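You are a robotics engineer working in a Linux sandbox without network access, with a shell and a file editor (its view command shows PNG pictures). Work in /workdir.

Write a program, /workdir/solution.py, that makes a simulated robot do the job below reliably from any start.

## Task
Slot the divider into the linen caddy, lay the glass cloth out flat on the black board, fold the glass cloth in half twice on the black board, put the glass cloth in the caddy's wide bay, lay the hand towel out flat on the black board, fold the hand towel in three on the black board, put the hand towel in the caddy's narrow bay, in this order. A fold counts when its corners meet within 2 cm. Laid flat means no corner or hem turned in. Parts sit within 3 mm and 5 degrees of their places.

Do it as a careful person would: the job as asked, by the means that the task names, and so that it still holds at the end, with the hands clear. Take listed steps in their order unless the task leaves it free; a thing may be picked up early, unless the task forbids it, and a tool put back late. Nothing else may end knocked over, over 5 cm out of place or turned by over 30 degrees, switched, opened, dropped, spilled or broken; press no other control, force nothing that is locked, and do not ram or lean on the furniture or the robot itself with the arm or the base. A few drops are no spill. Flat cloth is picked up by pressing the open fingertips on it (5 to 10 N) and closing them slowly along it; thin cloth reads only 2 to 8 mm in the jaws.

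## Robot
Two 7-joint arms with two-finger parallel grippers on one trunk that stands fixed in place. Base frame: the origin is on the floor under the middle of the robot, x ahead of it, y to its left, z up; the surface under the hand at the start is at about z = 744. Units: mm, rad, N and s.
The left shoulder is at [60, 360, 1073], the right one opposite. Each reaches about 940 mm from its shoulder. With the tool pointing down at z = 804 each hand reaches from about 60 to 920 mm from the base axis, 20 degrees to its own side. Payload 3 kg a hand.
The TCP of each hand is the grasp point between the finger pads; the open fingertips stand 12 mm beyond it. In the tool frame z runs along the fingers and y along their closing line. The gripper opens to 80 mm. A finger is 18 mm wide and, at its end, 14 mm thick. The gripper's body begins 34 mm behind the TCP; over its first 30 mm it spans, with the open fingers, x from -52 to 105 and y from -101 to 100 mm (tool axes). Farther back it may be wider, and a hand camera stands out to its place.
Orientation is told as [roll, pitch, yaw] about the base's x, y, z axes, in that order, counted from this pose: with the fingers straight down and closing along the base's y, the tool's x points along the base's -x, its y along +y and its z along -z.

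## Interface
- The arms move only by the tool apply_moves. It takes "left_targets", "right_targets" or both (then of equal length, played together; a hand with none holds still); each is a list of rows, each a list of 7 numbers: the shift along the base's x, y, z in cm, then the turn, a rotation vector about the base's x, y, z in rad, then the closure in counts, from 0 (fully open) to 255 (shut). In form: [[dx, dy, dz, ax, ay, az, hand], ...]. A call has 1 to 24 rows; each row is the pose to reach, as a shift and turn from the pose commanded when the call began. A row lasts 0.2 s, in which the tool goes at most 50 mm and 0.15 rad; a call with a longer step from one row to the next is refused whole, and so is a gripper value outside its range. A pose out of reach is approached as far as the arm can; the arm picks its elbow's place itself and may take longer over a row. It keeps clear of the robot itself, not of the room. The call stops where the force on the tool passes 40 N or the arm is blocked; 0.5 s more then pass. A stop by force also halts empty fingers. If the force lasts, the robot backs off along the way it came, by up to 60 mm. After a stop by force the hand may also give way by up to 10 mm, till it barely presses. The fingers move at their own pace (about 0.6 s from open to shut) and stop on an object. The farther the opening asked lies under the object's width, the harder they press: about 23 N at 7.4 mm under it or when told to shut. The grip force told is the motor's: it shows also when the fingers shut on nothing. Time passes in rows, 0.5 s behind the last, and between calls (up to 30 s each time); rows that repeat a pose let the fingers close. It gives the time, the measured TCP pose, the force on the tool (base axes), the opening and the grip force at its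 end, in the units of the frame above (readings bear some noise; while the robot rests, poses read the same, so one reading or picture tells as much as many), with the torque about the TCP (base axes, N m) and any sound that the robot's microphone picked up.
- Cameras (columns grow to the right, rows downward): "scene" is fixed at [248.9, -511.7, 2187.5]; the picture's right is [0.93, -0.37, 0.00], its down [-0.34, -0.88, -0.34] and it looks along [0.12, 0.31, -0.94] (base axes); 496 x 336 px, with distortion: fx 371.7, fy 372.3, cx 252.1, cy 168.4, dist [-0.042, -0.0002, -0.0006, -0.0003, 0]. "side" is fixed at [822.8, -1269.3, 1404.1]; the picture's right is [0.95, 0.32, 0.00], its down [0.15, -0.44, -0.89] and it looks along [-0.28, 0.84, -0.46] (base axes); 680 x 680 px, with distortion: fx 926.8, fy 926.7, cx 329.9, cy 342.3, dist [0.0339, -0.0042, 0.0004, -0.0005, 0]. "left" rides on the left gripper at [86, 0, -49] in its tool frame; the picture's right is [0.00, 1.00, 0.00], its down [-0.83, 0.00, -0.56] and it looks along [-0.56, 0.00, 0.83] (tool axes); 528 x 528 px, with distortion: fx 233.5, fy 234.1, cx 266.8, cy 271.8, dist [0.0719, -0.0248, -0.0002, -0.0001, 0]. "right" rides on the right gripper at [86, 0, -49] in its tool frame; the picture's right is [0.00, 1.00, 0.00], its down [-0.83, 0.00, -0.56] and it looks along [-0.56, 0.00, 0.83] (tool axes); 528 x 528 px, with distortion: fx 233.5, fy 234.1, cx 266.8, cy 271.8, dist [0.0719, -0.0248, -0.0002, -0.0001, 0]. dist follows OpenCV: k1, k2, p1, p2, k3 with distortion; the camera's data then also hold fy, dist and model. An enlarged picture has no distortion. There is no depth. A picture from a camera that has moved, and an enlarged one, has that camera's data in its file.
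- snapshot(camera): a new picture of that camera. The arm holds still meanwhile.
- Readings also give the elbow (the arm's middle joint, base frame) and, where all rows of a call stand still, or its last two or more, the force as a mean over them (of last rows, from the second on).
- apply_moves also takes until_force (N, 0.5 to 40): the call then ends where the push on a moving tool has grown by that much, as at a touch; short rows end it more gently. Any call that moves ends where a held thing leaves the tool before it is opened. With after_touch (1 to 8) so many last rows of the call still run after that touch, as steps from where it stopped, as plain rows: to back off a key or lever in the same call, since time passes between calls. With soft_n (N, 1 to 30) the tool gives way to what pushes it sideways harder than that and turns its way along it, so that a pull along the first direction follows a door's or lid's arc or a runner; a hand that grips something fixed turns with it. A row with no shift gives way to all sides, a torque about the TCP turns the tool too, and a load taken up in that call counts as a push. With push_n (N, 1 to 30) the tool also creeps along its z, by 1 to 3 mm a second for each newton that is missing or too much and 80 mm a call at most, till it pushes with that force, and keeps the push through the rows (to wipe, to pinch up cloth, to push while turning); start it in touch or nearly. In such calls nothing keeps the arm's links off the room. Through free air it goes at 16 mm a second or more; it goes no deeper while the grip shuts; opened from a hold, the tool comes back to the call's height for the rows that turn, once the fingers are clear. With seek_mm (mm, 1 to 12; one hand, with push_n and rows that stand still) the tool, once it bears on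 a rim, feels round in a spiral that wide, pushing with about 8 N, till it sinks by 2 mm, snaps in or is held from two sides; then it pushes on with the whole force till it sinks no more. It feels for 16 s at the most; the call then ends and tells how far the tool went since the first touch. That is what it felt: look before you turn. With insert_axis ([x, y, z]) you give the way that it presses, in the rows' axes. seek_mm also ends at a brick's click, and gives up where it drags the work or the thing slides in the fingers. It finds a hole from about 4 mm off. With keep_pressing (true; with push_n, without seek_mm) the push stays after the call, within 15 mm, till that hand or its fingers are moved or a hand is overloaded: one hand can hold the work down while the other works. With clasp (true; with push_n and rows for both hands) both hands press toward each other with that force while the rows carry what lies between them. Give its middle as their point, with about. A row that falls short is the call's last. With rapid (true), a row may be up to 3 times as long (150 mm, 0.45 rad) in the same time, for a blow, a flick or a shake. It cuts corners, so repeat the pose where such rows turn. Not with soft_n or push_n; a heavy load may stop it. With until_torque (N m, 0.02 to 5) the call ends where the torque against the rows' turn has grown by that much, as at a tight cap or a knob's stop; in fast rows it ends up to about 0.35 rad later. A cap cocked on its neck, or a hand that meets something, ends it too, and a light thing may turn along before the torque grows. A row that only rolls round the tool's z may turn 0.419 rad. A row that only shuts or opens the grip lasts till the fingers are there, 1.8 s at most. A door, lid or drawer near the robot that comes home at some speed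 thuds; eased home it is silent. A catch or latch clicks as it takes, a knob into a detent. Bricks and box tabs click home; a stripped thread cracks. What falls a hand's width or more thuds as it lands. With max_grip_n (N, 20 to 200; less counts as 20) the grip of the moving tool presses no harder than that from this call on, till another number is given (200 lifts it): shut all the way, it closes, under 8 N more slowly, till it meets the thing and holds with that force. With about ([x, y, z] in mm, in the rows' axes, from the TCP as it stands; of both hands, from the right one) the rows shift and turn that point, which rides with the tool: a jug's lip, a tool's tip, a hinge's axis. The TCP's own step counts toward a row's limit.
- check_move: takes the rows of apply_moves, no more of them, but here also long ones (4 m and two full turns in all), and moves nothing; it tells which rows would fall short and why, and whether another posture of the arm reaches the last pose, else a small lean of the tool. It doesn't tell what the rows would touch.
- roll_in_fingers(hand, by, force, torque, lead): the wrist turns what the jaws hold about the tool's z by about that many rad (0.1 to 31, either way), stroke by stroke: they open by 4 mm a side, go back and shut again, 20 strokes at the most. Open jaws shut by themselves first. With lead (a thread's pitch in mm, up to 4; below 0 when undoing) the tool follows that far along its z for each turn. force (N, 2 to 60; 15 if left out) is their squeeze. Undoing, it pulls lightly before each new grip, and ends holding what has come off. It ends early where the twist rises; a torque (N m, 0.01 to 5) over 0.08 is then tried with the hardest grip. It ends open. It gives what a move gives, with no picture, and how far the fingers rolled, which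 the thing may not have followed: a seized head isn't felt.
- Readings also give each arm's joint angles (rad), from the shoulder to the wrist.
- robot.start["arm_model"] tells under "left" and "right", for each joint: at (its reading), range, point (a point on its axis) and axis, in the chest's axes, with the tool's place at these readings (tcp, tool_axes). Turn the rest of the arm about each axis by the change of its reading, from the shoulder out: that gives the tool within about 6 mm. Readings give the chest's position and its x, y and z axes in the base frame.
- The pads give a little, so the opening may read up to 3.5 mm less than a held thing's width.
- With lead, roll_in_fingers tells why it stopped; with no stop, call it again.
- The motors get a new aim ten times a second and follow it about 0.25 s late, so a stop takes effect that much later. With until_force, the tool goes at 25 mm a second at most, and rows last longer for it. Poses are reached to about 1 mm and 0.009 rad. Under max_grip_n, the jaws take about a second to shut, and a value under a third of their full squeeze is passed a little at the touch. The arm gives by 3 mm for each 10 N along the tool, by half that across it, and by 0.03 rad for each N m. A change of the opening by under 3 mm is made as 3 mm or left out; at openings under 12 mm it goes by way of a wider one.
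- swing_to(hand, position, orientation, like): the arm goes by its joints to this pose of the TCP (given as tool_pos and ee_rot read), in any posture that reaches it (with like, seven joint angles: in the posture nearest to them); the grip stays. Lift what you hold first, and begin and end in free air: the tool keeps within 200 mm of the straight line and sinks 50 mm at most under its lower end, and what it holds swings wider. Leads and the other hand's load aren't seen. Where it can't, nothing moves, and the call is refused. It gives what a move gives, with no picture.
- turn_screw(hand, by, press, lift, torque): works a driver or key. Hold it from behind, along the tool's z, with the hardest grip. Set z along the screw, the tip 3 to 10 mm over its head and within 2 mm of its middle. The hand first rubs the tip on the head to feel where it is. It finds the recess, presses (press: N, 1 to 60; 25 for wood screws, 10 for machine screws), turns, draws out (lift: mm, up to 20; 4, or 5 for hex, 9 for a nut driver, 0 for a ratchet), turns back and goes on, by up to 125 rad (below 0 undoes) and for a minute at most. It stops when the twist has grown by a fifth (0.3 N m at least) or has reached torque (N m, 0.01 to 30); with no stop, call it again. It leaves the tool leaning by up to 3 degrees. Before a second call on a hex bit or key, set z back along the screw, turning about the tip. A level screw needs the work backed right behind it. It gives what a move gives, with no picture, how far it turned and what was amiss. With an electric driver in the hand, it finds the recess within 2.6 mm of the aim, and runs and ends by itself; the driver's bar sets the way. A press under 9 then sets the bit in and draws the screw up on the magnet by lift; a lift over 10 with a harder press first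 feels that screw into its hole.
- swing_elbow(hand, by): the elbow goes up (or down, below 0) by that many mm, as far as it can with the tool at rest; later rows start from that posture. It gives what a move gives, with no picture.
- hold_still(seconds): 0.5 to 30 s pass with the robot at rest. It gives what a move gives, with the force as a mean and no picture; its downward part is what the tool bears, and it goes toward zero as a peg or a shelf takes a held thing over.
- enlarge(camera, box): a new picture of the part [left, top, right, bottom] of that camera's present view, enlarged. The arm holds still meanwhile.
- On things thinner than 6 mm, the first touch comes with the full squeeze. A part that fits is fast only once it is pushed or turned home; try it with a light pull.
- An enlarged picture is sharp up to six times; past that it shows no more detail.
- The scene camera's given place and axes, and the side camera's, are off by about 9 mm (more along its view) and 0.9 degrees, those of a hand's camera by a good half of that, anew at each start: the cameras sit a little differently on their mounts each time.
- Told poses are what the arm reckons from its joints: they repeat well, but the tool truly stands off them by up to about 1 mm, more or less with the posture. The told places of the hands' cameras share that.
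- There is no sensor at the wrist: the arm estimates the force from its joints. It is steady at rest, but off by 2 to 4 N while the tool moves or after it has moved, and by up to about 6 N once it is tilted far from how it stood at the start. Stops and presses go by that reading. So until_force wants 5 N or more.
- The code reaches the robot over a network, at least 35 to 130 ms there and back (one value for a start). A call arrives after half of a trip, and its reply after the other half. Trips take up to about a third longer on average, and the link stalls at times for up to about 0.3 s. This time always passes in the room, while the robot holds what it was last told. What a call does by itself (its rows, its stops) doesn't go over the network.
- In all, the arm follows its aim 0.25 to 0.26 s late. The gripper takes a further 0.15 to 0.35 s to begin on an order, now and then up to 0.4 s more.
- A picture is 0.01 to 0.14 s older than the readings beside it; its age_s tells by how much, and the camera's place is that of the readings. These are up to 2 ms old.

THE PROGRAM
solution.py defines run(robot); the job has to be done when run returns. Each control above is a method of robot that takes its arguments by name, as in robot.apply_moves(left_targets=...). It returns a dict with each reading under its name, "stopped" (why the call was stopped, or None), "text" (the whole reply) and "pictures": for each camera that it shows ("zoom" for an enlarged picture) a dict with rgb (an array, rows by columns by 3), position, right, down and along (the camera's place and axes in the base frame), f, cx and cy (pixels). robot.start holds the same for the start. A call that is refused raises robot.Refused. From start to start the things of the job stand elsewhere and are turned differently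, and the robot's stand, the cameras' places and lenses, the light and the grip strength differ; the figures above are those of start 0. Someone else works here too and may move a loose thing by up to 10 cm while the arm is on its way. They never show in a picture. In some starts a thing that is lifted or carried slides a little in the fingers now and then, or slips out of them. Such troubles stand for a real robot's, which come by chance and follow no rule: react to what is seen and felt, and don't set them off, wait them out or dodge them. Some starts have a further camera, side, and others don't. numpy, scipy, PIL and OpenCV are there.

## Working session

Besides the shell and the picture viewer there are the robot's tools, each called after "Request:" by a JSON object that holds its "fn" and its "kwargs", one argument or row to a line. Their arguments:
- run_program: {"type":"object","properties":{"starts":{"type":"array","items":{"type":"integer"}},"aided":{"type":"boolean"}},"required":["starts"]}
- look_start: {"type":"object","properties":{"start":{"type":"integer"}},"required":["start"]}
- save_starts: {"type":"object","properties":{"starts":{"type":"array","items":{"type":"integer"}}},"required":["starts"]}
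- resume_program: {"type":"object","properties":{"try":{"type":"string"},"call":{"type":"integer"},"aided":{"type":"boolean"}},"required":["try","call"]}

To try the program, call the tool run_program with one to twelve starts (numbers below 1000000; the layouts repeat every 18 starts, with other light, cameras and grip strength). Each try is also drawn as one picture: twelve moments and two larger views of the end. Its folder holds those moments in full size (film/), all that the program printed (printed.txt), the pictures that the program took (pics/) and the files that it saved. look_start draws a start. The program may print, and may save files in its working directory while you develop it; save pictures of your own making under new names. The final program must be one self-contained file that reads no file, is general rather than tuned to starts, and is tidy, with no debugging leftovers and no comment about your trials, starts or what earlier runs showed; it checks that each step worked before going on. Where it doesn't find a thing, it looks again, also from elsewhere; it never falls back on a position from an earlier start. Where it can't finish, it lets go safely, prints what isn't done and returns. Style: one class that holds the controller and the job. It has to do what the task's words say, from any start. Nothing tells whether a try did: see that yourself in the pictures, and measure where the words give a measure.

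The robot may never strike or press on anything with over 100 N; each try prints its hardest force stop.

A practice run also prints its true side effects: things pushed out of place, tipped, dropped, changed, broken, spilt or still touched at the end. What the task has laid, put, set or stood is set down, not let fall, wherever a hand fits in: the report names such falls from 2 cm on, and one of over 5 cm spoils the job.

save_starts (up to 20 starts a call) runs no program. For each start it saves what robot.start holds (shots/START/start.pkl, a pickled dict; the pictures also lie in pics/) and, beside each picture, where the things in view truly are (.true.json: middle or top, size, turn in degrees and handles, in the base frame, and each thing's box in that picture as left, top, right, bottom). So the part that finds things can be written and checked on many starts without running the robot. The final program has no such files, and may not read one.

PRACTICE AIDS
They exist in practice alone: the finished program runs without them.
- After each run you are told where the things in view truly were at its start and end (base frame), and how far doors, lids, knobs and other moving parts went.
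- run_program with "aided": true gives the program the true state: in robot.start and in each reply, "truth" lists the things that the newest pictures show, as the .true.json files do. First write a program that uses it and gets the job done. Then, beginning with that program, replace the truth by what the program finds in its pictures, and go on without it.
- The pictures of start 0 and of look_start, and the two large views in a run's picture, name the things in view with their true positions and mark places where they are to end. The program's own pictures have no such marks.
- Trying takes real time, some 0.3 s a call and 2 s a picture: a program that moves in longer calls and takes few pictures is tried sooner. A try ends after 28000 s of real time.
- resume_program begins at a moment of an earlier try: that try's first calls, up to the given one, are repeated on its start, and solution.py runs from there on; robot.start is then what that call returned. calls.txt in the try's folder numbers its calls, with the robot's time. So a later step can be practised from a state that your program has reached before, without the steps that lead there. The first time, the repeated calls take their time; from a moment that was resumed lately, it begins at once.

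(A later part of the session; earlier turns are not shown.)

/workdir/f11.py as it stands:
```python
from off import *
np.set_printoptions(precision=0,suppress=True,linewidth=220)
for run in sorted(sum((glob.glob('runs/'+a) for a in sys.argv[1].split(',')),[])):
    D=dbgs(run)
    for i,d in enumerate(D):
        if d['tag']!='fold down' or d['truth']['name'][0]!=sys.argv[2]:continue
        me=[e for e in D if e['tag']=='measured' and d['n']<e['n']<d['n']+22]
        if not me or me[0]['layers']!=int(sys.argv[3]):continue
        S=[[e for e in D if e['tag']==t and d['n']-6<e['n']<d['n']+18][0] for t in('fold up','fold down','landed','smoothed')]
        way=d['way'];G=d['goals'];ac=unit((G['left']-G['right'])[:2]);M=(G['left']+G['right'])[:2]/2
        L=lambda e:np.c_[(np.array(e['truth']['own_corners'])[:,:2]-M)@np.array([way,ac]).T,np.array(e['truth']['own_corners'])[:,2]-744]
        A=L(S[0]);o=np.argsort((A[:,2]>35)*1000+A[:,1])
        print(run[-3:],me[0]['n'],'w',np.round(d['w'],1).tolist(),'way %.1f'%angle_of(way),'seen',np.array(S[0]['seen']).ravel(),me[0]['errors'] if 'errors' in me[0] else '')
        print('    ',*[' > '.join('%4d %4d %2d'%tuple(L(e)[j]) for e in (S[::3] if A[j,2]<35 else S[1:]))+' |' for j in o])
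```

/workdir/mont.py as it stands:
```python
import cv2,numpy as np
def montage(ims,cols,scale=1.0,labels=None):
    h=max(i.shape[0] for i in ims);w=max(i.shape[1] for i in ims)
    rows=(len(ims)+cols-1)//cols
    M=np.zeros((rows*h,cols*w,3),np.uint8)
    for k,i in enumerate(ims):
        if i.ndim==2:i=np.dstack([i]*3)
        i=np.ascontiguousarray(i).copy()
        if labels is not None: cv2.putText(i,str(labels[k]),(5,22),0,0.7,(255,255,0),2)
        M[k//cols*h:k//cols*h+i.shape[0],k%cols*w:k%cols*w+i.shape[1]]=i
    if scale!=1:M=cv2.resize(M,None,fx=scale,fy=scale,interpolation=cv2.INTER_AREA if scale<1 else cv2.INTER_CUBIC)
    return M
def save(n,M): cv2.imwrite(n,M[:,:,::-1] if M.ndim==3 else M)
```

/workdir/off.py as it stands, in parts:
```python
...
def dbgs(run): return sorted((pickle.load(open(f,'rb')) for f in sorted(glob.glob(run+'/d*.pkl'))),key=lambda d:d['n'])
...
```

```bash
cd /workdir; python3 f11.py '102*' g 2 | cut -c1-250; diff -r src_b102 src_b103 | cut -c1-220
```

```text
108 248 w [1.9, 1.7] way 0.0 seen [ 8. 28. 31. 27.] [5. 2. 2. 9.]
       13 -156  4 >   13 -158  4 |  -13  152  1 >   -2  152  1 |    0 -150 32 >   13 -154  4 >   14 -153  3 |  -20  153 34 >  -10  150 25 >    0  154 10 |
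108 456 w [1.5, 1.9] way -0.0 seen [  3. -24. -12. -25.] [-1.  5.  4. 10.]
       -9 -159  1 >    3 -155  1 |    9  152  7 >    7  154  6 |  -14 -156 36 >   -8 -155 24 >   -1 -153 14 |   -2  146 35 >    9  147 14 >    9  147 12 |
109 201 w [1.8, 1.8] way -3.1 seen [ 4. -7.  4. -4.] [ 6. 10.  3. 16.]
        0 -155  2 >    3 -155  1 |    3  155  1 >    2  156  1 |  -14 -146 24 >   -4 -148  2 >    0 -154  3 |   -9  153 36 >    2  155 10 >    3  155  5 |
111 171 w [1.9, 1.9] way -3.1 seen [-10.  27.   5.  20.] [ 4.  4.  6. 15.]
       12 -154  1 >   10 -157  1 |   -8  155  1 >    0  152  1 |   -6 -148 25 >   12 -148 11 >   17 -147  6 |  -11  138 43 >    5  155  9 >    4  154 10 |
111 384 w [1.9, 1.9] way -3.1 seen [19.  6. 18. 20.] [ 2.  3.  5. 16.]
       -9 -146 15 >   -2 -162  1 |    2  147  1 >   10  146  1 |   -7 -156 37 >    3 -155 19 >    3 -157 11 |  -12  143 27 >    0  148  3 >    0  149  1 |
111 633 w [1.9, 2.4] way -3.1 seen [ 11. -18.  -7. -14.] [ 0.  2.  2. 14.]
      -15 -154  1 >  -10 -157  1 |   11  154  1 >   11  154  1 |  -17 -149 36 >   -8 -144 20 >   -6 -153 15 |   -4  137 24 >    4  140  3 >    8  145  4 |
112 207 w [1.6, 1.6] way 0.1 seen [-12.   8.  -6.   8.] [ 3.  7.  5. 15.]
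        4 -152  9 >    4 -155  2 |  -10  155  1 >   -4  157  1 |   -9 -147 30 >    2 -155  5 >    2 -156  4 |  -19  147 23 >    5  146  9 >    6  147  4 |
113 303 w [2.1, 1.8] way 0.0 seen [-36.  20. -24.  12.] [ 7.  2.  6. 18.]
       10 -156  1 >    6 -156  1 |   -4  156  1 >    0  156  1 |   -9 -148 24 >    8 -145  4 >   20 -145  1 |  -19  144 25 >    0  151  1 >    9  156  1 |
113 670 w [2.3, 1.8] way -0.0 seen [-9.  9. -3.  2.] [ 3.  7.  4. 13.]
        0 -150 12 >    0 -152 12 |    0  154  4 >    1  153  4 |  -10 -142 28 >    3 -149 14 >    2 -149 14 |  -12  142 33 >   -5  145 17 >   -2  147 16 |
114 216 w [1.9, 2.6] way 3.1 seen [  9. -30. -12. -22.] [  8. -32.   6.  17.]
      -10 -151  3 >   -6 -152  1 |   13  154 10 >    8  153 12 |  -17 -139 38 >   -5 -140 18 >    0 -147 13 |    2  149 36 >   12  150 17 >   24  138  7 |
114 371 w [1.9, 1.6] way -3.1 seen [8. 0. 8. 5.] [ 4.  7.  3. 15.]
        1 -154  9 >    1 -155  8 |    3  157  6 >    2  156  4 |  -10 -151 35 >    1 -154 11 >    1 -155  9 |  -12  156 30 >   -2  155 16 >   -1  155 12 |
114 564 w [2.2, 1.9] way 3.1 seen [ 6.  6.  4. 10.] [ 1.  6.  4. 14.]
        1 -151  7 >    2 -155  6 |    0  153 10 >    4  154  5 |   -8 -149 35 >    2 -152  7 >    2 -153  7 |   -8  144 33 >   -1  150 15 >    0  152 12 |
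116 191 w [2.0, 2.0] way -3.0 seen [-12.  -3. -25. -11.] [ 4.  7.  4. 12.]
       -6 -151  1 >    0 -151  1 |    4  150 11 >    4  155  9 |  -22 -138 24 >   -4 -143  3 >   -5 -143  3 |   -3  151 34 >    7  151 11 >    8  151  9 |
118 281 w [1.8, 1.8] way 0.1 seen [19.  6. 10.  6.] [ 8.  9.  4. 18.]
       -6 -153  1 >   -5 -153  1 |    0  154  1 >    8  156  1 |  -12 -149 35 >   -2 -152  6 >   -2 -151  6 |   -4  159 35 >    4  156 17 >    4  156 13 |
121 194 w [2.0, 1.9] way -3.1 seen [-20.  29.  -4.  19.] [ 5.  7.  3. 12.]
       13 -153  3 >    2 -153  3 |   -8  157  2 >    0  157  1 |   -2 -146 35 >    7 -148  4 >    6 -147  3 |  -21  146 25 >   -2  152  3 >    0  158  2 |
122 158 w [1.9, 1.9] way -3.0 seen [14.  4. 25. 14.] [ 5.  4.  4. 19.]
        7 -152  1 >    6 -151  1 |   -5  150 10 >   -5  151  8 |   -6 -152 30 >    0 -153 16 >    0 -154 13 |  -13  156 35 >   -6  152 15 >   -6  153  9 |
123 268 w [2.1, 1.7] way -3.1 seen [ 1.  5. 15.  5.] [ 4. 11.  2. 19.]
        6 -155  2 >    8 -155  1 |   -8  157 10 >   -9  159  3 |   -1 -144 36 >    2 -149 15 >    1 -149 15 |  -14  145 37 >  -10  140 23 >    0  145 12 |
124 232 w [1.8, 2.0] way 0.2 seen [10.  6. 12.  6.] [ 7.  6.  2. 18.]
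       -2 -154  1 >    0 -155  1 |    0  154  2 >    0  154  2 |   -7 -152 36 >    1 -151 17 >    3 -152 14 |  -13  145 30 >   -2  155  5 >   -3  156  4 |
diff -r src_b102/a_head.py src_b103/a_head.py
65c65,66
< HEM_FLAP = {2: 5.0, 3: 0.0, 4: 25.0}    # so much of a fold's hem is doubled over in the fingers, by its layers
---
> HEM_FLAP = {2: 5.0, 3: 0.0, 4: 22.0}    # so much of a fold's hem is doubled over in the fingers, by its layers
> INNER_LEAD = 6.0                        # so much the inner layer of a double fold gains on the outer
70,71c71,73
< PATIENCE = 600.0                        # s; so long a cloth is folded anew unless its corners surely meet
< TIME_LIMIT = 2000.0                     # s; no cloth is shaken out after this
---
> PATIENCE = 900.0                        # s; so long a cloth is folded anew unless its corners surely meet
> LEEWAY = 2.1                            # after that, its shape may be off so many times as far
> TIME_LIMIT = 2500.0                     # s; no cloth is shaken out after this
diff -r src_b102/b2_cloth.py src_b103/b2_cloth.py
24c24
<         return 1.5 * cloth_likeness(rgb, cloth)
---
>         return 2 * cloth_likeness(rgb, cloth) + 0.2
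diff -r src_b102/g_fold.py src_b103/g_fold.py
10c10
<         corners, size, leeway = outline.corners(frame.yaw)[0], folded_size(cloth, layers), 1.0 if strict else 2.1
---
>         corners, size, leeway = outline.corners(frame.yaw)[0], folded_size(cloth, layers), 1 if strict else LEEWAY
33c33
<         for swing in sorted(np.arange(6, -7, -1) * 0.29, key=abs):
---
>         for swing in sorted(np.arange(13, -14, -1) * 0.145, key=abs):
66c66
<         held, short_of = layers // 2, (cloth.long / 3 + 15) * (cloth.layers - layers == 1)
---
>         held, short_of = layers // 2, (cloth.long / 3 + 17) * (cloth.layers - layers == 1)
98,99c98,99
<         Before a fold into four layers that side is the crease. A fold into three carries the second corner toward
<         the first; any other may go either way.
---
>         Before a fold into four layers that side is the crease. A first fold may go either way; any other carries
>         the second corner toward the first.
102c102
<         ends, options = [[1, 2], [2, 1]] + [[0, 3], [3, 0]] * (layers != 3), []
---
>         ends, options = [[1, 2], [2, 1]] + [[0, 3], [3, 0]] * (layers == 2), []
155c155
<             if seen[0, 1] - seen[1, 1] > -12:
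---
>             if not (np.isnan(seen[:, 0]).any() or seen[0, 1] - seen[1, 1] < -12):
158c158,164
<         arch = arch.moved(np.outer(ahead, way) + aside.mean() * across)
---
>         aside = aside.mean()
>         if plan.layers == 2 and cloth is HAND_TOWEL:    # its lower part has slewed about the crease
>             slew = aside / plan.after.size[0]
>             ahead, aside = ahead.mean() + slew * cloth.short * np.array([-0.5, 0.5]), slew * arch.rise
>         elif plan.layers == 2:
>             aside += INNER_LEAD * normal_of(way) @ across
>         arch = arch.moved(np.outer(ahead, way) + aside * across)
diff -r src_b102/h_stow.py src_b103/h_stow.py
83c83
<     def check_stowed(self, cloth):
---
>     def check_stowed(self, cloth, strict):
86c86
<         bay, area = self.bay(cloth), folded_size(cloth, cloth.layers).prod()
---
>         bay, size = self.bay(cloth), folded_size(cloth, cloth.layers)
88,90c88,93
<         self.dbg("stowed", over=outline and bay.outside(outline.points).max(), wrinkled=outline and outline.wrinkled(), area=outline and outline.area / area)
<         if not (outline and bay.outside(outline.points).max() < 16 and 0.84 < outline.area / area < 1.11 and outline.wrinkled() < 2300):
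<             raise Trouble("the %s doesn't lie folded in its bay" % cloth.name)
---
>         if outline is None or bay.outside(outline.points).max() > 16:
>             raise Trouble("the %s doesn't lie in its bay" % cloth.name)
>         area, length = outline.area / size.prod(), side_lengths(outline.corners(bay.yaw)[0]).max() / size[1]
>         self.dbg("stowed", over=bay.outside(outline.points).max(), wrinkled=outline.wrinkled(), area=area, length=length)
>         if max(abs(area - 1) / 0.055, (length - 1) / 0.075) > (1 if strict else LEEWAY) or outline.wrinkled() > 2300:
>             raise Trouble("the %s hasn't stayed folded" % cloth.name)
104c107
<                 return self.check_stowed(cloth)
---
>                 return self.check_stowed(cloth, strict)
```

```bash
cd /workdir; cat > f12.py <<'E'
from off import *
np.set_printoptions(precision=0,suppress=True,linewidth=220)
for run in sorted(sum((glob.glob('runs/'+a) for a in sys.argv[1].split(',')),[])):
    D=dbgs(run)
    for i,d in enumerate(D):
        if d['tag']=='pair' and d['truth']['name'][0]=='g' and 'nips' in d:
            nxt=[e for e in D[i+1:i+6] if e['tag']=='fold up']
            me=[e for e in D[i+1:] if e['tag']=='measured']
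            if not nxt or not me or me[0]['layers']!=2: continue
            print(run[-3:],d['n'],'flat',np.array(d['truth']['own_corners']).round().astype(int).tolist())
            for e in nxt: print('     up',e['n'],np.array(e['seen']).ravel(),np.array(e['truth']['own_corners']).round().astype(int).tolist())
E
python3 f12.py '103_start110,103_start115,103_start129,103_start140,103_start117,102_start114'
```

```text
114 163 flat [[399, -183, 745], [695, -155, 747], [669, 272, 743], [407, 207, 745]]
     up 199 [  9. -30. -12. -22.] [[462, -157, 747], [440, 148, 754], [652, 170, 939], [650, -120, 942]]
114 187 flat [[810, -137, 745], [815, 167, 745], [384, 178, 747], [389, -124, 757]]
     up 199 [  9. -30. -12. -22.] [[462, -157, 747], [440, 148, 754], [652, 170, 939], [650, -120, 942]]
114 319 flat [[354, -145, 744], [662, -142, 756], [663, 290, 741], [353, 286, 751]]
     up 357 [8. 0. 8. 5.] [[743, -151, 939], [725, 156, 934], [514, 148, 750], [534, -163, 753]]
114 346 flat [[396, -178, 747], [379, 137, 747], [810, 158, 745], [822, -150, 745]]
     up 357 [8. 0. 8. 5.] [[743, -151, 939], [725, 156, 934], [514, 148, 750], [534, -163, 753]]
114 511 flat [[520, -199, 744], [464, 105, 748], [831, 177, 745], [816, -72, 745]]
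     up 548 [ 6.  6.  4. 10.] [[616, -144, 942], [617, 150, 941], [408, 167, 754], [406, -138, 751]]
114 536 flat [[388, -147, 748], [389, 158, 752], [820, 165, 745], [817, -142, 752]]
     up 548 [ 6.  6.  4. 10.] [[616, -144, 942], [617, 150, 941], [408, 167, 754], [406, -138, 751]]
114 579 flat [[402, 84, 751], [699, 130, 756], [700, 136, 750], [400, 83, 750]]
     up 608 [ 8.  3. 10.  2.] [[548, 98, 865], [699, 135, 756], [703, 131, 747], [548, 93, 860]]
110 247 flat [[513, 291, 744], [792, 173, 751], [622, -226, 745], [345, -96, 760]]
     up 284 [-1.  2. 20. 34.] [[471, 171, 939], [497, -131, 931], [717, -81, 750], [637, 200, 745]]
110 273 flat [[735, 200, 749], [755, -109, 751], [324, -137, 748], [305, 169, 748]]
     up 284 [-1.  2. 20. 34.] [[471, 171, 939], [497, -131, 931], [717, -81, 750], [637, 200, 745]]
     up 288 [-14.  -6.  28.  35.] [[470, 170, 939], [496, -131, 930], [724, -80, 750], [619, 180, 745]]
     up 292 [-19.  -6.  23.  34.] [[471, 170, 940], [496, -130, 931], [719, -80, 750], [613, 180, 745]]
110 455 flat [[341, 138, 755], [410, -140, 773], [742, -113, 756], [724, 181, 769]]
     up 493 [ 15. -11. -14.  14.] [[689, 163, 746], [644, -109, 753], [488, -142, 942], [483, 150, 917]]
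110 482 flat [[310, 167, 754], [329, -121, 764], [748, -130, 753], [736, 180, 745]]
     up 493 [ 15. -11. -14.  14.] [[689, 163, 746], [644, -109, 753], [488, -142, 942], [483, 150, 917]]
     up 497 [ 16. -16. -24.  14.] [[690, 157, 746], [633, -111, 755], [487, -141, 943], [484, 149, 918]]
     up 501 [ 16. -16. -22.  14.] [[690, 157, 746], [634, -112, 755], [487, -141, 943], [482, 149, 917]]
115 61 flat [[633, 95, 745], [750, 103, 745], [481, 196, 747], [637, 466, 746]]
     up 100 [-11.  -2. -12.   6.] [[732, 165, 925], [741, -141, 917], [553, -147, 749], [543, 159, 745]]
115 89 flat [[386, 157, 745], [399, -159, 745], [831, -139, 745], [808, 161, 754]]
     up 100 [-11.  -2. -12.   6.] [[732, 165, 925], [741, -141, 917], [553, -147, 749], [543, 159, 745]]
115 281 flat [[526, 270, 757], [803, 204, 745], [737, -202, 758], [433, -143, 750]]
     up 316 [-22.   7. -20.  16.] [[438, 166, 745], [455, -118, 756], [623, -133, 941], [619, 154, 929]]
115 305 flat [[822, 167, 757], [813, -124, 745], [396, -143, 752], [401, 160, 745]]
     up 316 [-22.   7. -20.  16.] [[438, 166, 745], [455, -118, 756], [623, -133, 941], [619, 154, 929]]
115 607 flat [[815, -150, 752], [797, 135, 753], [387, 167, 745], [384, -131, 756]]
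     up 644 [  9. -20.   8. -10.] [[442, -137, 745], [452, 151, 745], [658, 178, 928], [653, -123, 941]]
115 633 flat [[817, -135, 751], [808, 150, 757], [392, 186, 745], [390, -122, 756]]
     up 644 [  9. -20.   8. -10.] [[442, -137, 745], [452, 151, 745], [658, 178, 928], [653, -123, 941]]
117 264 flat [[538, 23, 751], [328, -200, 745], [640, -496, 746], [830, -277, 755]]
     up 302 [0. 4. 2. 8.] [[636, -131, 937], [673, -427, 936], [465, -446, 745], [448, -147, 745]]
117 291 flat [[332, -166, 749], [367, -469, 745], [798, -417, 745], [753, -113, 755]]
     up 302 [0. 4. 2. 8.] [[636, -131, 937], [673, -427, 936], [465, -446, 745], [448, -147, 745]]
117 425 flat [[644, -503, 752], [836, -260, 745], [530, 13, 745], [322, -217, 756]]
     up 461 [-22.  20.  -7.  13.] [[430, -451, 745], [423, -138, 745], [601, -143, 940], [627, -444, 945]]
117 450 flat [[790, -437, 752], [759, -126, 755], [335, -165, 750], [363, -469, 754]]
     up 461 [-22.  20.  -7.  13.] [[430, -451, 745], [423, -138, 745], [601, -143, 940], [627, -444, 945]]
129 146 flat [[759, -309, 745], [475, -398, 745], [358, -30, 741], [666, 37, 741]]
     up 181 [ 15. -12. -12.   8.] [[390, -110, 745], [459, -390, 745], [623, -375, 930], [606, -95, 929]]
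129 170 flat [[807, -76, 765], [819, -370, 758], [397, -397, 745], [390, -100, 745]]
     up 181 [ 15. -12. -12.   8.] [[390, -110, 745], [459, -390, 745], [623, -375, 930], [606, -95, 929]]
     up 186 [ 15. -19. -14.  -4.] [[390, -118, 745], [463, -395, 745], [624, -375, 931], [606, -95, 929]]
     up 191 [ 15. -19. -18.  -2.] [[390, -117, 745], [468, -392, 745], [624, -375, 930], [605, -96, 930]]
129 235 flat [[415, -64, 745], [408, -369, 745], [791, -380, 751], [784, -82, 758]]
     up 272 [-2.  7. 15. 15.] [[639, -94, 936], [649, -392, 927], [433, -395, 750], [469, -105, 754]]
129 260 flat [[375, -101, 745], [391, -410, 745], [817, -389, 751], [788, -89, 769]]
     up 272 [-2.  7. 15. 15.] [[639, -94, 936], [649, -392, 927], [433, -395, 750], [469, -105, 754]]
129 506 flat [[815, 54, 756], [796, -250, 748], [396, -250, 745], [391, 65, 753]]
     up 543 [-13.  15.   8.  16.] [[420, -82, 745], [412, -389, 751], [621, -399, 939], [606, -93, 942]]
129 532 flat [[804, -79, 764], [826, -378, 748], [398, -411, 745], [387, -100, 761]]
     up 543 [-13.  15.   8.  16.] [[420, -82, 745], [412, -389, 751], [621, -399, 939], [606, -93, 942]]
140 164 flat [[365, -461, 747], [382, -172, 768], [676, -172, 764], [754, -459, 748]]
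     up 201 [ 10. -38. -16. -37.] [[656, -495, 920], [613, -196, 938], [410, -260, 746], [490, -555, 752]]
140 189 flat [[335, -539, 747], [279, -242, 757], [700, -180, 745], [730, -484, 749]]
     up 201 [ 10. -38. -16. -37.] [[656, -495, 920], [613, -196, 938], [410, -260, 746], [490, -555, 752]]
140 325 flat [[334, -550, 745], [308, -241, 761], [701, -178, 745], [753, -480, 751]]
     up 363 [ 35. -18.  14. -24.] [[589, -487, 921], [538, -201, 936], [307, -260, 748], [395, -557, 745]]
140 352 flat [[327, -534, 745], [285, -246, 756], [700, -172, 745], [742, -479, 750]]
     up 363 [ 35. -18.  14. -24.] [[589, -487, 921], [538, -201, 936], [307, -260, 748], [395, -557, 745]]
140 396 flat [[664, -396, 747], [373, -384, 765], [356, -391, 747], [668, -404, 745]]
     up 427 [ 2.  0.  1. -4.] [[639, -391, 747], [510, -383, 885], [494, -388, 858], [641, -398, 745]]
```

```bash
cd /workdir; cat src/a_head.py | sed -n 1,140p; cat src/f_spread.py
```

```text
"""Fit a linen caddy's divider, then spread, fold and stow a glass cloth and a hand towel.

Lengths are in mm, angles in rad, places in the robot's base frame.
"""
from collections import namedtuple
from contextlib import suppress
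from itertools import combinations, product, takewhile

import cv2
import numpy as np
from scipy import ndimage
from scipy.optimize import least_squares
from scipy.spatial.transform import Rotation

STEPS = ("slot the divider into the caddy", "lay the glass cloth out flat", "fold the glass cloth in half twice",
         "put the glass cloth in the wide bay", "lay the hand towel out flat", "fold the hand towel in three",
         "put the hand towel in the narrow bay")

HANDS = ("left", "right")
SIDE = {"left": 1.0, "right": -1.0}
OTHER = {"left": "right", "right": "left"}
TOOL_DOWN = np.diag([-1.0, 1.0, -1.0])
UP = np.array([0.0, 0.0, 1.0])
ROUND = np.array([[np.cos(k * np.pi / 8), np.sin(k * np.pi / 8)] for k in range(16)])

# The arm.
UPPER_ARM, FOREARM, WRIST_OFFSET, HAND_LENGTH = 326.6, 392.8, 88.0, 207.0
WRIST_FAR, WRIST_NEAR, WRIST_OUT = 709.0, 205.0, 145.0
YAW_RANGE = (-3.45, 1.9)                # of the left tool against its arm; mirrored on the right
FINGERTIP = 12.0                        # beyond the TCP
FINGER = 14.0                           # thick
GIVE = 0.3                              # mm for each N along the tool
CAMERA_MOUNT = np.array([86.0, 0.0, -48.0])
FINGER_ROW, PALM_ROW = 0.22, 0.68       # a hand's own parts show below these slopes in its picture
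HAND_SPHERES = np.array([[0, 0, -250, 50], [0, 0, -200, 50], [0, 0, -150, 48], [0, 0, -110, 50], [0, 0, -65, 36],
                         [42, -42, -130, 32], [-38, 0, -95, 24], [0, 40, -65, 36], [0, -40, -65, 36],
                         [0, 76, -65, 34], [0, -76, -65, 34], [88, 0, -55, 28], [0, 18, -5, 18], [0, -18, -5, 18]], float)
UNDERSIDE = np.array([[x, y, -34.0] for x in (-52, -10, 34) for y in np.linspace(-101, 101, 15)]
                     + [[x, y, -34.0] for x in (66, 86, 105) for y in (-22, 0, 22)])    # of gripper and camera

# The workplace.
BOARD_Z, TABLE_Z = 744.0, 740.0
RIM_Z, CADDY_FLOOR_Z, CADDY_WALL = 795.0, 746.0, 8.0
CADDY_SIZE = np.array([306.0, 374.0])
SLOT_OFFSET = 23.0                      # from the caddy's middle
DIVIDER_SIZE, DIVIDER_HEIGHT = np.array([288.0, 12.0]), 52.0

# Handling.
TRAVEL_Z = 890.0
BETWEEN_HANDS = np.array([520.0, 0.0])   # where both hands work best together
ARM_GAP = 22.0                          # kept between the arms
HEM_INSET = 12.0                        # a corner is pinched so far along its hem
DOUBLE_INSETS = (31.0, 28.0)            # and so far on a doubled cloth, from its crease and from its loose side
HEM_SLACK = 1.5                         # each hand gives so much, as a taut hem snaps aside when let go
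HEM_LIP = 29.0                          # the strip along a pinched hem that stands upright in the fingers
HEM_FOOT = 15.0                         # how far that strip stands out under the fingertips
FOLD_PULL = {2: 12.0, 3: 8.0, 4: 3.0}   # how far ahead of an evenly falling way a fold needs the hands, by its layers
RUN_UP = 100.0                          # a hanging cloth starts so far behind the place of its free end
NEAREST_X = 215.0                       # and no nearer to the trunk than this
DOUBLE_BITE = 38.0                      # so much is taken of two hems at once
HEM_TILT, HEM_DROP = 0.54, 22.0         # a turned hem is let go by hands that lean so far, from so high
WAD = 9.0                               # a hem that holds the fingers farther apart is crumpled
SKIM = (0.45, 0.25)                     # the finger beside one hem, or several, aims so high over the board
RIDGE = 60.0                            # so much of a folded cloth's end is pinched up to carry it
HEM_FLAP = {2: 5.0, 3: 0.0, 4: 22.0}    # so much of a fold's hem is doubled over in the fingers, by its layers
INNER_LEAD = 6.0                        # so much the inner layer of a double fold gains on the outer
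STROKE = 68.0                           # so far one finger strokes away from the other
PINCH_PUSH = 7.5                        # N
HANDS_APART = 135.0                     # along a divider that one hand passes to the other
DIVIDER_BITE = 13.0                     # the TCP under the divider's top
PATIENCE = 900.0                        # s; so long a cloth is folded anew unless its corners surely meet
LEEWAY = 2.1                            # after that, its shape may be off so many times as far
TIME_LIMIT = 2500.0                     # s; no cloth is shaken out after this

# A cloth: its sides, how thick one layer is, how much of a hem the fingers take, and its layers once folded.
Cloth = namedtuple("Cloth", "name long short layer bite layers")
GLASS_CLOTH = Cloth("glass cloth", 427.0, 309.0, 2.0, 26.0, 4)
HAND_TOWEL = Cloth("hand towel", 354.0, 244.0, 3.7, 27.0, 3)

# A tool pose: TCP, turn about the vertical, opening, and lean (a rotation vector; None: as reach needs).
Pose = namedtuple("Pose", "at yaw opening lean", defaults=(None, None, None))

# A tip of a cloth's outline: its place, the ways along its two edges, the angle between these, how much
# it looks like a corner that lies open, how much is missing of such a corner, and how often it has been tried.
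Tip = namedtuple("Tip", "at edges angle square blunt misses", defaults=(0.0, 0.0))

# A planned hang: how awkward it is, the tips, their nips and poses, the stages up and down, the place with its
# first side toward the held hem, and whether the cloth is turned over.
Hang = namedtuple("Hang", "cost tips nips poses up down place flips")

# A planned fold: how awkward it is, the corners that move, their nips and poses, the stages that lift them,
# the arch that follows, the corners that stay, the footprint and the layers that result, and the hands
# that have to take two loose corners at once.
Fold = namedtuple("Fold", "cost near nips poses up arch far after layers loose")

# A planned carry of a folded cloth: how awkward it is, the packet with its first side toward the end that is
# held, the nip and its pose, the stages that lift it, and the direction and yaw with which it is laid down.
Carry = namedtuple("Carry", "cost packet nips poses up way yaw")


class Trouble(Exception):
    """A step did not work."""


def unit(v):
    v = np.asarray(v, float)
    return v / max(np.linalg.norm(v), 1e-9)


def heading(angle):
    return np.array([np.cos(angle), np.sin(angle)])


def angle_of(v):
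    return float(np.arctan2(v[1], v[0]))


def normal_of(v):
    return np.array([-v[1], v[0]])


def wrap(angle, period=2 * np.pi):
    return (angle + period / 2) % period - period / 2


def count_near(places, xy):
    return sum(np.linalg.norm(place - xy) < 60 for place in places)


def loft(cloth, layers):
    """How high so many layers of a cloth lie when nothing presses them."""
    return (1.8 * layers - 0.6) * cloth.layer


def folded_size(cloth, layers):
    """The sides of a folded cloth, across its last crease and along it."""
    if cloth is HAND_TOWEL:
        return np.array([cloth.long * (4 - layers) / 3, cloth.short])
    return np.array([cloth.long / 2, cloth.short] if layers == 2 else [cloth.short / 2, cloth.long / 2])


    # ------------------------------------------------------------------ spreading

    def room(self, xy, overhang=25.0):
        """How far points are from the caddy, the other cloth and from hanging too far over the table's edge."""
        gaps = [overhang - self.table.outside(xy), self.caddy.outside(xy)]
        return np.min(gaps + [self.heap.outside(xy) - 30] if self.heap else gaps, axis=0)

    def strain(self, hand, xy):
        """How far points on the table lie outside the ring in which a hand works upright."""
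        span = np.linalg.norm(xy - self.shoulder[hand][:2], axis=-1)
        return np.maximum(span - 760, 0) + np.maximum(305 - span, 0)

    def pair_strain(self, left, right):
        """The same for both hands at once, and how far each is in the way of the other's arm."""
        total = 0.0
        for hand, own, other in (("left", left, right), ("right", right, left)):
            arm = own - self.shoulder[hand][:2]
            wrist = own - 220 * arm / np.linalg.norm(arm, axis=-1, keepdims=True)
            total += self.strain(hand, own) + 0.5 * np.maximum(190 - np.linalg.norm(other - wrist, axis=-1), 0)
        return total

    def plan_place(self, depth, width, final):
        """Where to lay a sheet: its first side leads away from the robot, and each hand reaches its two corners.

        A final place has to be on the board; at any other, one of the sheet's ends should suit both hands.
        """
        ticks = np.linspace(-1, 1, 41) * (100 if final else 200)
        middles = self.board.world(np.stack(np.meshgrid(ticks, ticks), -1).reshape(-1, 1, 2))
        best = None
        for turned in np.arange(-14, 17) * 0.05:
            sheet = Frame(np.zeros(2), self.board.yaw + turned, np.array([depth, width]))
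            corners = middles + sheet.corners()
            grips = middles + sheet._replace(size=sheet.size - (16, 2 * HEM_INSET)).corners()
            rim = np.concatenate([corners, (corners + np.roll(corners, 1, axis=1)) / 2], axis=1)
            overhang = self.board.outside(corners)
            room = np.concatenate([self.room(rim), self.room(corners[:, ::3] - 60 * sheet.axes[0], np.inf) + 30], axis=1)
            strain = np.concatenate([self.strain("right", grips[:, :2]), self.strain("left", grips[:, 2:])], axis=1)
            cost = ((strain ** 2).sum(axis=1) / 80 + 0.3 * np.maximum(60 - room, 0).max(axis=1)
                    + 0.03 * np.linalg.norm(middles[:, 0] - self.board.middle, axis=1))
            if final:
                cost += (0.02 * np.maximum(overhang + 35, 0) ** 2 + 10 * np.maximum(overhang + 18, 0)).sum(axis=1)
                cost += 30 * abs(turned - 0.05) + 3 * np.maximum(np.abs(self.board.local(corners[:, ::3])[..., 1]) - 175, 0).sum(axis=1)
            else:
                cost += 0.002 * (np.maximum(overhang + 25, 0) ** 2).sum(axis=1) + 2 * np.maximum(50 - room, 0).sum(axis=1)
                cost += np.min([self.pair_strain(grips[:, a], grips[:, a ^ 1]) for a in range(4)], axis=0) + 8 * abs(turned)
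            if best is None or cost.min() < best[0]:
                best = cost.min(), sheet._replace(middle=middles[np.argmin(cost), 0])
        return best[1]

    def plan_trail(self, hand, length):
        """Where one hand starts and ends drawing the cloth out, so that each end comes to lie by one hand."""
        ticks = np.arange(-300, 301, 20.0)
        middles = self.board.world(np.stack(np.meshgrid(ticks, ticks), -1).reshape(-1, 1, 2))
        best = None
        for turned in np.arange(0, 8) * 0.1:
            way = SIDE[hand] * normal_of(heading(self.board.yaw + turned))
            line = middles + np.linspace(-length / 2, length / 2, 7)[:, None] * way
            start = line[:, 0] - 70 * way
            cost = (self.strain(hand, line[:, -1]) + self.strain(OTHER[hand], line[:, 0])
                    + 3 * np.maximum(np.linalg.norm(start - self.shoulder[hand][:2], axis=1) - 840, 0)
                    + np.maximum(150 - self.room(line), 0).sum(axis=1) / 2 + np.maximum(50 - self.room(start), 0)
                    + 0.2 * np.linalg.norm(middles[:, 0] - self.board.middle, axis=1) + 20 * turned)
            k = np.argmin(cost)
            if best is None or cost[k] < best[0]:
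                best = cost[k], start[k], line[k, -1]
        return best[1:]

    def set_down(self, hands, away=(0.0, 0.0)):
        """Let go; what still hangs from the hands is first taken over the board and lowered onto it."""
        if any(self.holds(h) and self.tcp(h)[2] > BOARD_Z + 80 for h in hands):
            shift = at_height(self.board.middle - np.mean([self.tcp(h)[:2] for h in hands], axis=0), 0.0)
            self.move([{h: Pose(self.tcp(h) + shift) for h in hands},
                       {h: Pose(at_height(self.tcp(h) + shift, RIM_Z - 10)) for h in hands}], 35.0)
        self.let_go(hands, away)

    def trail(self, cloth, hand):
        """Lift the cloth by the tip that a hand holds and draw it out, so that a corner trails; returns where to."""
        length = np.hypot(cloth.long, cloth.short) - 20
        start, end = self.plan_trail(hand, length)
        top, pose = BOARD_Z + length + 20, self.pose(hand)
        twist = np.clip(pose.yaw - self.bearing(hand, pose.at), -1.2, 1.2)
        points = [at_height(0.8 * pose.at[:2] + 0.2 * start, top - 100), at_height(start, top), at_height(start, top - 40),
                  at_height(end + 0.15 * (start - end), BOARD_Z + 70), at_height(end, BOARD_Z + 22)]
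        self.move([{hand: Pose(at, self.bearing(hand, at) + twist)} for at in points], 42.0)
        self.set_down([hand], 15 * unit(end - start))
        return end + unit(start - end) * length / 2

    def shake_out(self, cloth, outline):
        """Pinch up the top layer of a cloth that is folded or in the caddy and draw it out; returns where to."""
        ring, frame = outline.points.astype(np.float32), Frame.around(outline.points)
        spots = sorted(frame.world(list(product(np.linspace(-0.4, 0.4, 9), repeat=2)) * frame.size),
                       key=lambda xy: -cv2.pointPolygonTest(ring, xy.tolist(), True))
        for spot, closing in product(spots, self.caddy.axes):
            hand, nip = self.hand_for(spot), Nip(spot, closing, 64.0)
            caged = any(self.bay(kind).outside(nip.fingers()).max() < -16 for kind in (GLASS_CLOTH, HAND_TOWEL))
            options = list(self.pinch_stances({hand: nip}, 12.0 if caged else 4.0))
            if options and (caged or self.caddy.outside(nip.fingers()).min() > 16):
                poses = min(options, key=lambda option: option[0] + 0.05 * abs(option[1][hand].yaw))[1]
                if self.travel(self.over({hand: nip}, poses, 90)) or not self.pinch({hand: nip}, poses, 8.0 + 25 * caged, 160 * UP):
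                    break
                return self.trail(cloth, hand)
        return None

    def clear_heap(self):
        """Slide the waiting cloth to the left if it lies on the board; True if so."""
        overlap = self.board.size[1] / 2 - self.board.local(self.heap.world(self.heap.size / 2 * ROUND))[:, 1].min()
        if overlap > 25:
            start = self.heap._replace(yaw=self.bearing("left", self.heap.middle))
            self.slide(start, start._replace(middle=start.middle + (overlap + 90) * self.board.axes[1]), 12.0)
        return overlap > 25

    def plan_single(self, cloth, outline, tips):
        """How one hand best takes the tip that is likeliest a corner: the tip, its nip and the pose."""
        options = [((0.4 + tip.square + 0.5 * (tip.angle < 1.3) + 0.003 * np.linalg.norm(tip.at - outline.middle))
                    * np.exp(-0.3 * tip.misses - 0.25 * cost - 0.03 * abs(poses[hand].yaw - self.bearing(hand, tip.at))
                             - 0.002 * self.strain(hand, self.board.middle) - 0.7 * count_near(self.held, tip.at)),
                    [tip], {hand: nip}, poses)
                   for tip in tips for nip in self.nips(cloth, outline, tip) for hand in HANDS
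                   for cost, poses in self.pinch_stances({hand: nip}, cloth.layer)]
        if not options:
            raise Trouble("no part of the %s can be pinched" % cloth.name)
        return max(options, key=lambda option: option[0])[1:]

    def held_stance(self, points, yaws):
        """A stance for hands that hold cloth, with yaws as near to the wanted ones as the wrists allow."""
        twists = {h: SIDE[h] * (yaws[h] - self.bearing(h, points[h])) for h in points}
        return self.stance(points, {h: yaws[h] + SIDE[h] * (np.clip(twists[h], YAW_RANGE[0] + 0.05, YAW_RANGE[1] - 0.05) - twists[h])
                                    for h in points})

    def plan_hang(self, cloth, poses, stretch, place, flips):
        """The stages from two pinches up till the cloth hangs free, those that lay it on a place, and their cost.

        It is laid along the place's first side, and dragged a little as it touches, which turns its lowest hem out.
        """
        first = {h: fingertips(poses[h])[:2] for h in HANDS}
        centre, across = (first["left"] + first["right"]) / 2, first["left"] - first["right"]
        swing = wrap(wrap(place.yaw, np.pi) + np.pi / 2 - angle_of(across))
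        drop, end = place.size[0] - HEM_LIP, place.size[0] / 2 - HEM_LIP + HEM_FOOT * (not flips)
        low = (HEM_FOOT if flips else 4) + 0.7 * cloth.layer

        def stage(middle, z, share=1.0):
            half = (np.linalg.norm(across) + share * stretch) / 2 * heading(angle_of(across) + share * swing)
            return self.held_stance({h: at_height(middle + SIDE[h] * half, BOARD_Z + z) for h in HANDS},
                                    {h: poses[h].yaw + share * swing for h in HANDS})

        for drag in (100.0, 75.0, 50.0, 30.0, 10.0):
            touch = end - drop - drag - 10
            start = place.world([(touch - 25, side * place.size[1] / 2) for side in (1, -1)])
            if (start[:, 0].min() > NEAREST_X and self.table.local(start)[:, 0].max() < self.table.size[0] / 2 - 88
                    and all(np.linalg.norm(xy - self.shoulder[h][:2]) > 240 for h, xy in product(HANDS, start))
                    and stage(start.mean(axis=0), drop + 30) and stage(place.world((touch, 0)), drop)):
                break
        up = [stage(centre + share * (start.mean(axis=0) - centre), rise * (drop + 30), share)
              for share, rise in ((0.0, 0.25), (0.15, 0.65), (0.4, 0.9), (0.7, 1.0), (1.0, 1.0))]
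        down = [stage(place.world((x, 0)), z)
                for x, z in ((touch, drop), (touch + 45 + drag, drop - 45), (end - 40, low + 28), (end, low))]
        if not all(up + down):
            return None, None, np.inf
        down[-1] = {h: pose._replace(at=pose.at + 12 * np.linalg.norm(pose.lean) * UP) for h, pose in down[-1].items()}
        wrung = max(abs(poses[h].yaw + swing - last[h].yaw) for h in HANDS for last in down)
        return up, down, 1.5 * wrung + 0.3 * abs(swing) + (100 - drag) / 200

    def plan_pair(self, cloth, outline, tips, length, place):
        """How to hang the cloth by two tips that are at most a length apart, and lay it on a place; or None."""
        choices = []
        for left, right in (tips, tips[::-1]):
            across = unit(left.at - right.at)
            if abs(wrap(angle_of(across) - np.pi / 2)) < 2.0:
                choices += [({"left": a, "right": b}, across) for a in self.nips(cloth, outline, left, -across)
                            for b in self.nips(cloth, outline, right, across)]
        slack = np.clip(length - np.linalg.norm(tips[0].at - tips[1].at), 0, 15)
        best, oblong = None, outline.is_oblong(cloth)
        for nips, across in sorted(choices, key=lambda choice: sum(nip.cost for nip in choice[0].values())):
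            if best and sum(nip.cost for nip in nips.values()) > best.cost - 0.3:
                break
            gathered = sum(0.3 * nip.opening * abs(nip.closing @ across) for nip in nips.values())
            ahead = (outline.middle - tips[0].at) @ normal_of(across) < 0
            lays = [(place, ahead or not oblong)] + [(place.facing(place.yaw + np.pi), False)] * int(ahead and oblong)
            for (cost, poses), (lay, flips) in product(self.pinch_stances(nips, cloth.layer), lays):
                cost += 0.8 * (flips and oblong) + max(60 - self.arm_gap(poses), 0) / 40
                if best is None or cost < best.cost:
                    up, down, awkward = self.plan_hang(cloth, poses, slack - gathered, lay, flips)
                    if up and (best is None or cost + awkward < best.cost):
                        best = Hang(cost + awkward, tips, nips, poses, up, down, lay, flips)
        return best

    def hang_out(self, cloth, plan):
        """Lift the cloth by what the two hands hold and lay it down; returns where it is then."""
        self.move(plan.up)
        if all(map(self.holds, HANDS)):
            self.dbg("taut")
            self.move(plan.down, 34.0)
        holding = [h for h in HANDS if self.holds(h)]
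        if len(holding) == 1 and self.tcp(holding[0])[2] > TRAVEL_Z:
            self.move([{OTHER[holding[0]]: self.rest_pose(OTHER[holding[0]])}])
            return self.trail(cloth, holding[0])
        way, again = plan.place.axes[0], min(count_near(self.held, tip.at) for tip in plan.tips)
        self.held = list(plan.place.corners()[1:3]) * (1 + again)
        where = (self.tcp("left") + self.tcp("right"))[:2] / 2 - 0.45 * plan.place.size[0] * way
        self.log("laid", plan.place, [(self.width(h), np.linalg.norm(self.pose(h).lean)) for h in HANDS])
        if self.tcp("left")[2] > RIM_Z or not plan.flips:
            self.set_down(HANDS)
        elif all(abs(self.axes(h)[:2, 1] @ way) > 0.7 for h in HANDS):
            self.lay_hem(way, (12.0, 4.0), 19.0, (33.0, 12.0))
        else:
            self.move([self.shifted(HANDS, at_height(10 * way, -10))])
            self.set_down(HANDS, 12 * way)
        if len(holding) == 2 and plan.place.size[0] == cloth.long and all(nip.dip for nip in plan.nips.values()):
            self.dbg("let go", pic=self.picture("scene").size)
            self.smooth(plan.place, cloth.layer)
        return where if holding else None

    def flat_corners(self, cloth, outline):
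        """The cloth's corners if it lies flat with all its corners and hems out, else None."""
        corners, blunt = outline.corners(self.board.yaw)
        sides = side_lengths(corners)
        errors = sides - np.roll([cloth.long, cloth.short] * 2, int(sides[0] < sides[1]))
        self.log("flat?", errors, skew_of(corners), blunt, outline.strays(corners), outline.area / cloth.long / cloth.short, self.board.outside(outline.points).max())
        if (-16 < errors.min() and errors.max() < 18 and skew_of(corners) < 20 and blunt < 12 and outline.strays(corners) < 18
                and outline.area > 0.95 * cloth.long * cloth.short):
            return corners
        return None

    def likely_hems(self, cloth, outline, tips):
        """Pairs of tips that a whole, uncovered hem seems to join: (likelihood, the two tips, the hem's length)."""
        oblong = outline.is_oblong(cloth)

        def corner_like(tip):
            least = 0.6 if tip.angle < 1.4 else 0.35 if tip.angle < 1.8 else 0.25 if oblong else 0.08
            return (least + (1 - least) * tip.square) * np.exp(-0.3 * tip.misses)

        for one, two in combinations(tips, 2):
            for length in (cloth.short, cloth.long):
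                error = np.linalg.norm(one.at - two.at) - length
                leeway = 20 if error > 0 else 14 + 24 * (2 - one.square - two.square)
                odds = corner_like(one) * corner_like(two) * np.exp(-(error / leeway) ** 2)
                if odds > 0.02:
                    shown = trace_edge(outline.view, one.at, two.at, BOARD_Z + cloth.layer, 8)[1]
                    odds *= np.exp(-np.sum(~shown) / 6)
                    if odds > (0.02 if oblong else 0.035):
                        yield odds, (one, two), length

    def best_hang(self, cloth, outline, pairs):
        """The most promising way to hang the cloth, of pairs as likely_hems gives them; or None."""
        places, best = {}, (0.0, None)
        for odds, tips, length in sorted(pairs, key=lambda pair: -pair[0]):
            if odds > best[0]:
                if length not in places:
                    places[length] = self.plan_place(cloth.long if length == cloth.short else cloth.short, min(length, cloth.long + 50),
                                                     length == cloth.short)
                plan = self.plan_pair(cloth, outline, tips, length, places[length])
                self.log("option", odds, [t.at for t in tips], length, plan and plan.cost)
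                if plan and odds * np.exp(-0.15 * plan.cost) > best[0]:
                    best = odds * np.exp(-0.15 * plan.cost), plan
        return best[1]

    def spread(self, cloth, near=None):
        """Lay a cloth out flat on the board, where it can be folded; returns its outline and the first fold.

        A heap is drawn out by one tip and then stretched between its two ends, which bares a hem. Hung by the
        corners of a bare hem, the cloth falls open; the last time, that is a short hem.
        """
        shunned, trailed, most_open, stalled = [], False, 0.0, 0
        for attempt in takewhile(lambda _: self.state["time_s"] < TIME_LIMIT, range(24)):
            outline = self.find_cloth(cloth, near)
            if self.heap and attempt % 3 == 0 and self.clear_heap():
                continue
            corners = self.flat_corners(cloth, outline)
            tips = [tip._replace(misses=count_near(shunned, tip.at)) for tip in outline.tips(outline.is_oblong(cloth))
                    if self.caddy.outside(tip.at) > 15]
            if not tips or self.caddy.outside(outline.middle) < 0 or attempt < 3 and outline.is_doubled(cloth):
                self.dbg("look", outline=outline.points, tips=[], cloth=cloth.name)
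                self.held, near, trailed, most_open = [], self.shake_out(cloth, outline), False, 0.0
                continue
            self.dbg("look", outline=outline.points, tips=[(t.at, unit(t.edges[0] + t.edges[1]), t.square) for t in tips], cloth=cloth.name)
            if corners is not None and self.board.outside(outline.points).max() < 3:
                plan = self.plan_fold(cloth, np.roll(corners, np.argmax(side_lengths(corners)), axis=0), 2)
                self.log("first fold", plan and plan.cost)
                if plan:
                    return outline, plan
            share = outline.area / (cloth.long * cloth.short)
            stalled = 0 if share > min(1.05 * most_open, 0.8) else stalled + 1
            most_open = max(most_open, share)
            stale, lengthy = (0.35, 0.15) if outline.is_oblong(cloth) else (0.5, 0.5)
            pairs = [(odds * lengthy ** (length == cloth.long) * stale ** sum(count_near(self.held, tip.at) for tip in pair), pair, length)
                     for odds, pair, length in self.likely_hems(cloth, outline, tips) if stalled < 2]
            if trailed:
                ends = sorted(combinations(tips, 2), key=lambda p: -np.linalg.norm(p[0].at - p[1].at) - 25 * (p[0].square + p[1].square))
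                pairs += [(odds, pair, np.hypot(cloth.long, cloth.short)) for odds, pair in zip((0.2, 0.12), ends)]
            hang = self.best_hang(cloth, outline, pairs)
            tried, nips, poses = hang[1:4] if hang else self.plan_single(cloth, outline, tips)
            self.dbg("pair", nips={h: tuple(n) for h, n in nips.items()})
            if self.travel(self.over(nips, poses, 70)) or not self.pinch(nips, poses, 4.0 if share > 0.7 else 9.0,
                                                                         (30 if hang else 100) * UP):
                shunned, near = shunned + [tip.at for tip in tried], outline.middle
            elif hang:
                shunned, near, trailed = [], self.hang_out(cloth, hang), False
            else:
                shunned, self.held, near, trailed, most_open = [], [], self.trail(cloth, *nips), True, 0.0
        raise Trouble("the %s would not lie flat" % cloth.name)
```

```bash
cd /workdir; cat pk.py | head -30; ls runs/103_start110/pics | awk -F_ '$1>=268 && $1<=310' | tr '\n' ' '; for r in runs/10[123]_*; do echo -n "$r "; grep -m3 -o "pinched.*" $r/log.txt | tail -1 | grep -o ", [0-9.]*, np" | head -1 | tr '\n' ' '; echo -n " troubles: "; grep -c "TROUBLE the glass" $r/log.txt; done
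```

```text
from off import *
import os
if os.path.exists("view/a.png"): os.remove("view/a.png")
# pk.py cols size run:n,n,n run:n ...
ims=[];lab=[];S=int(sys.argv[2])
for a in sys.argv[3:]:
    r,ns=a.split(':')
    for n in ns.split(','):
        fs=[f for f in sorted(glob.glob(glob.glob('runs/'+r+('' if 'start' in r else '_*'))[0]+'/p*.pkl')) if int(f[-8:-4])<=int(n)]
        im=load(fs[-1])['pic']['rgb'];im=(255*(im/255.)**.75).astype(np.uint8)
        ims.append(cv2.resize(im,None,fx=S/max(im.shape),fy=S/max(im.shape),interpolation=cv2.INTER_AREA));lab.append(r.replace('_start','/')+':'+n)
save('view/a.png',montage(ims,int(sys.argv[1]),1,lab))
271_left.json 271_left.png 272_zoom.json 272_zoom.png 285_left.json 285_left.png 287_left.json 287_left.png 288_zoom.json 288_zoom.png 300_scene.json 300_scene.png 307_left.json 307_left.png 309_left.json 309_left.png runs/101_start100 , 42.1, np  troubles: 1
runs/101_start101 , 35.8, np  troubles: 1
runs/101_start102 , 19.6, np  troubles: 0
runs/101_start103  troubles: 0
runs/101_start104 , 33.4, np  troubles: 2
runs/101_start105 , 21.2, np  troubles: 1
runs/101_start106 , 26.2, np  troubles: 0
runs/101_start91 , 41.2, np  troubles: 1
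runs/101_start92 , 32.4, np  troubles: 0
runs/101_start94 , 27.0, np  troubles: 3
runs/101_start97 , 22.0, np  troubles: 0
runs/101_start99 , 32.9, np  troubles: 3
runs/102_start108 , 4.9, np  troubles: 1
runs/102_start109 , 9.0, np  troubles: 0
runs/102_start111 , 24.0, np  troubles: 3
runs/102_start112 , 43.3, np  troubles: 0
runs/102_start113 , 24.5, np  troubles: 1
runs/102_start114 , 25.9, np  troubles: 2
runs/102_start116 , 24.6, np  troubles: 0
runs/102_start118 , 8.9, np  troubles: 0
runs/102_start121 , 20.3, np  troubles: 0
runs/102_start122 , 23.9, np  troubles: 0
runs/102_start123 , 4.0, np  troubles: 0
runs/102_start124 , 4.1, np  troubles: 0
runs/103_start110 , 36.2, np  troubles: 2
runs/103_start115 , 23.0, np  troubles: 3
runs/103_start117 , 4.0, np  troubles: 1
runs/103_start119 , 28.6, np  troubles: 0
runs/103_start120 , 45.0, np  troubles: 1
runs/103_start125 , 42.4, np  troubles: 1
runs/103_start126 , 36.4, np  troubles: 0
runs/103_start129 , 30.7, np  troubles: 3
runs/103_start136 , 37.8, np  troubles: 2
runs/103_start140 , 4.2, np  troubles: 1
runs/103_start141 , 43.3, np  troubles: 0
runs/103_start142 , 39.0, np  troubles: 0
```

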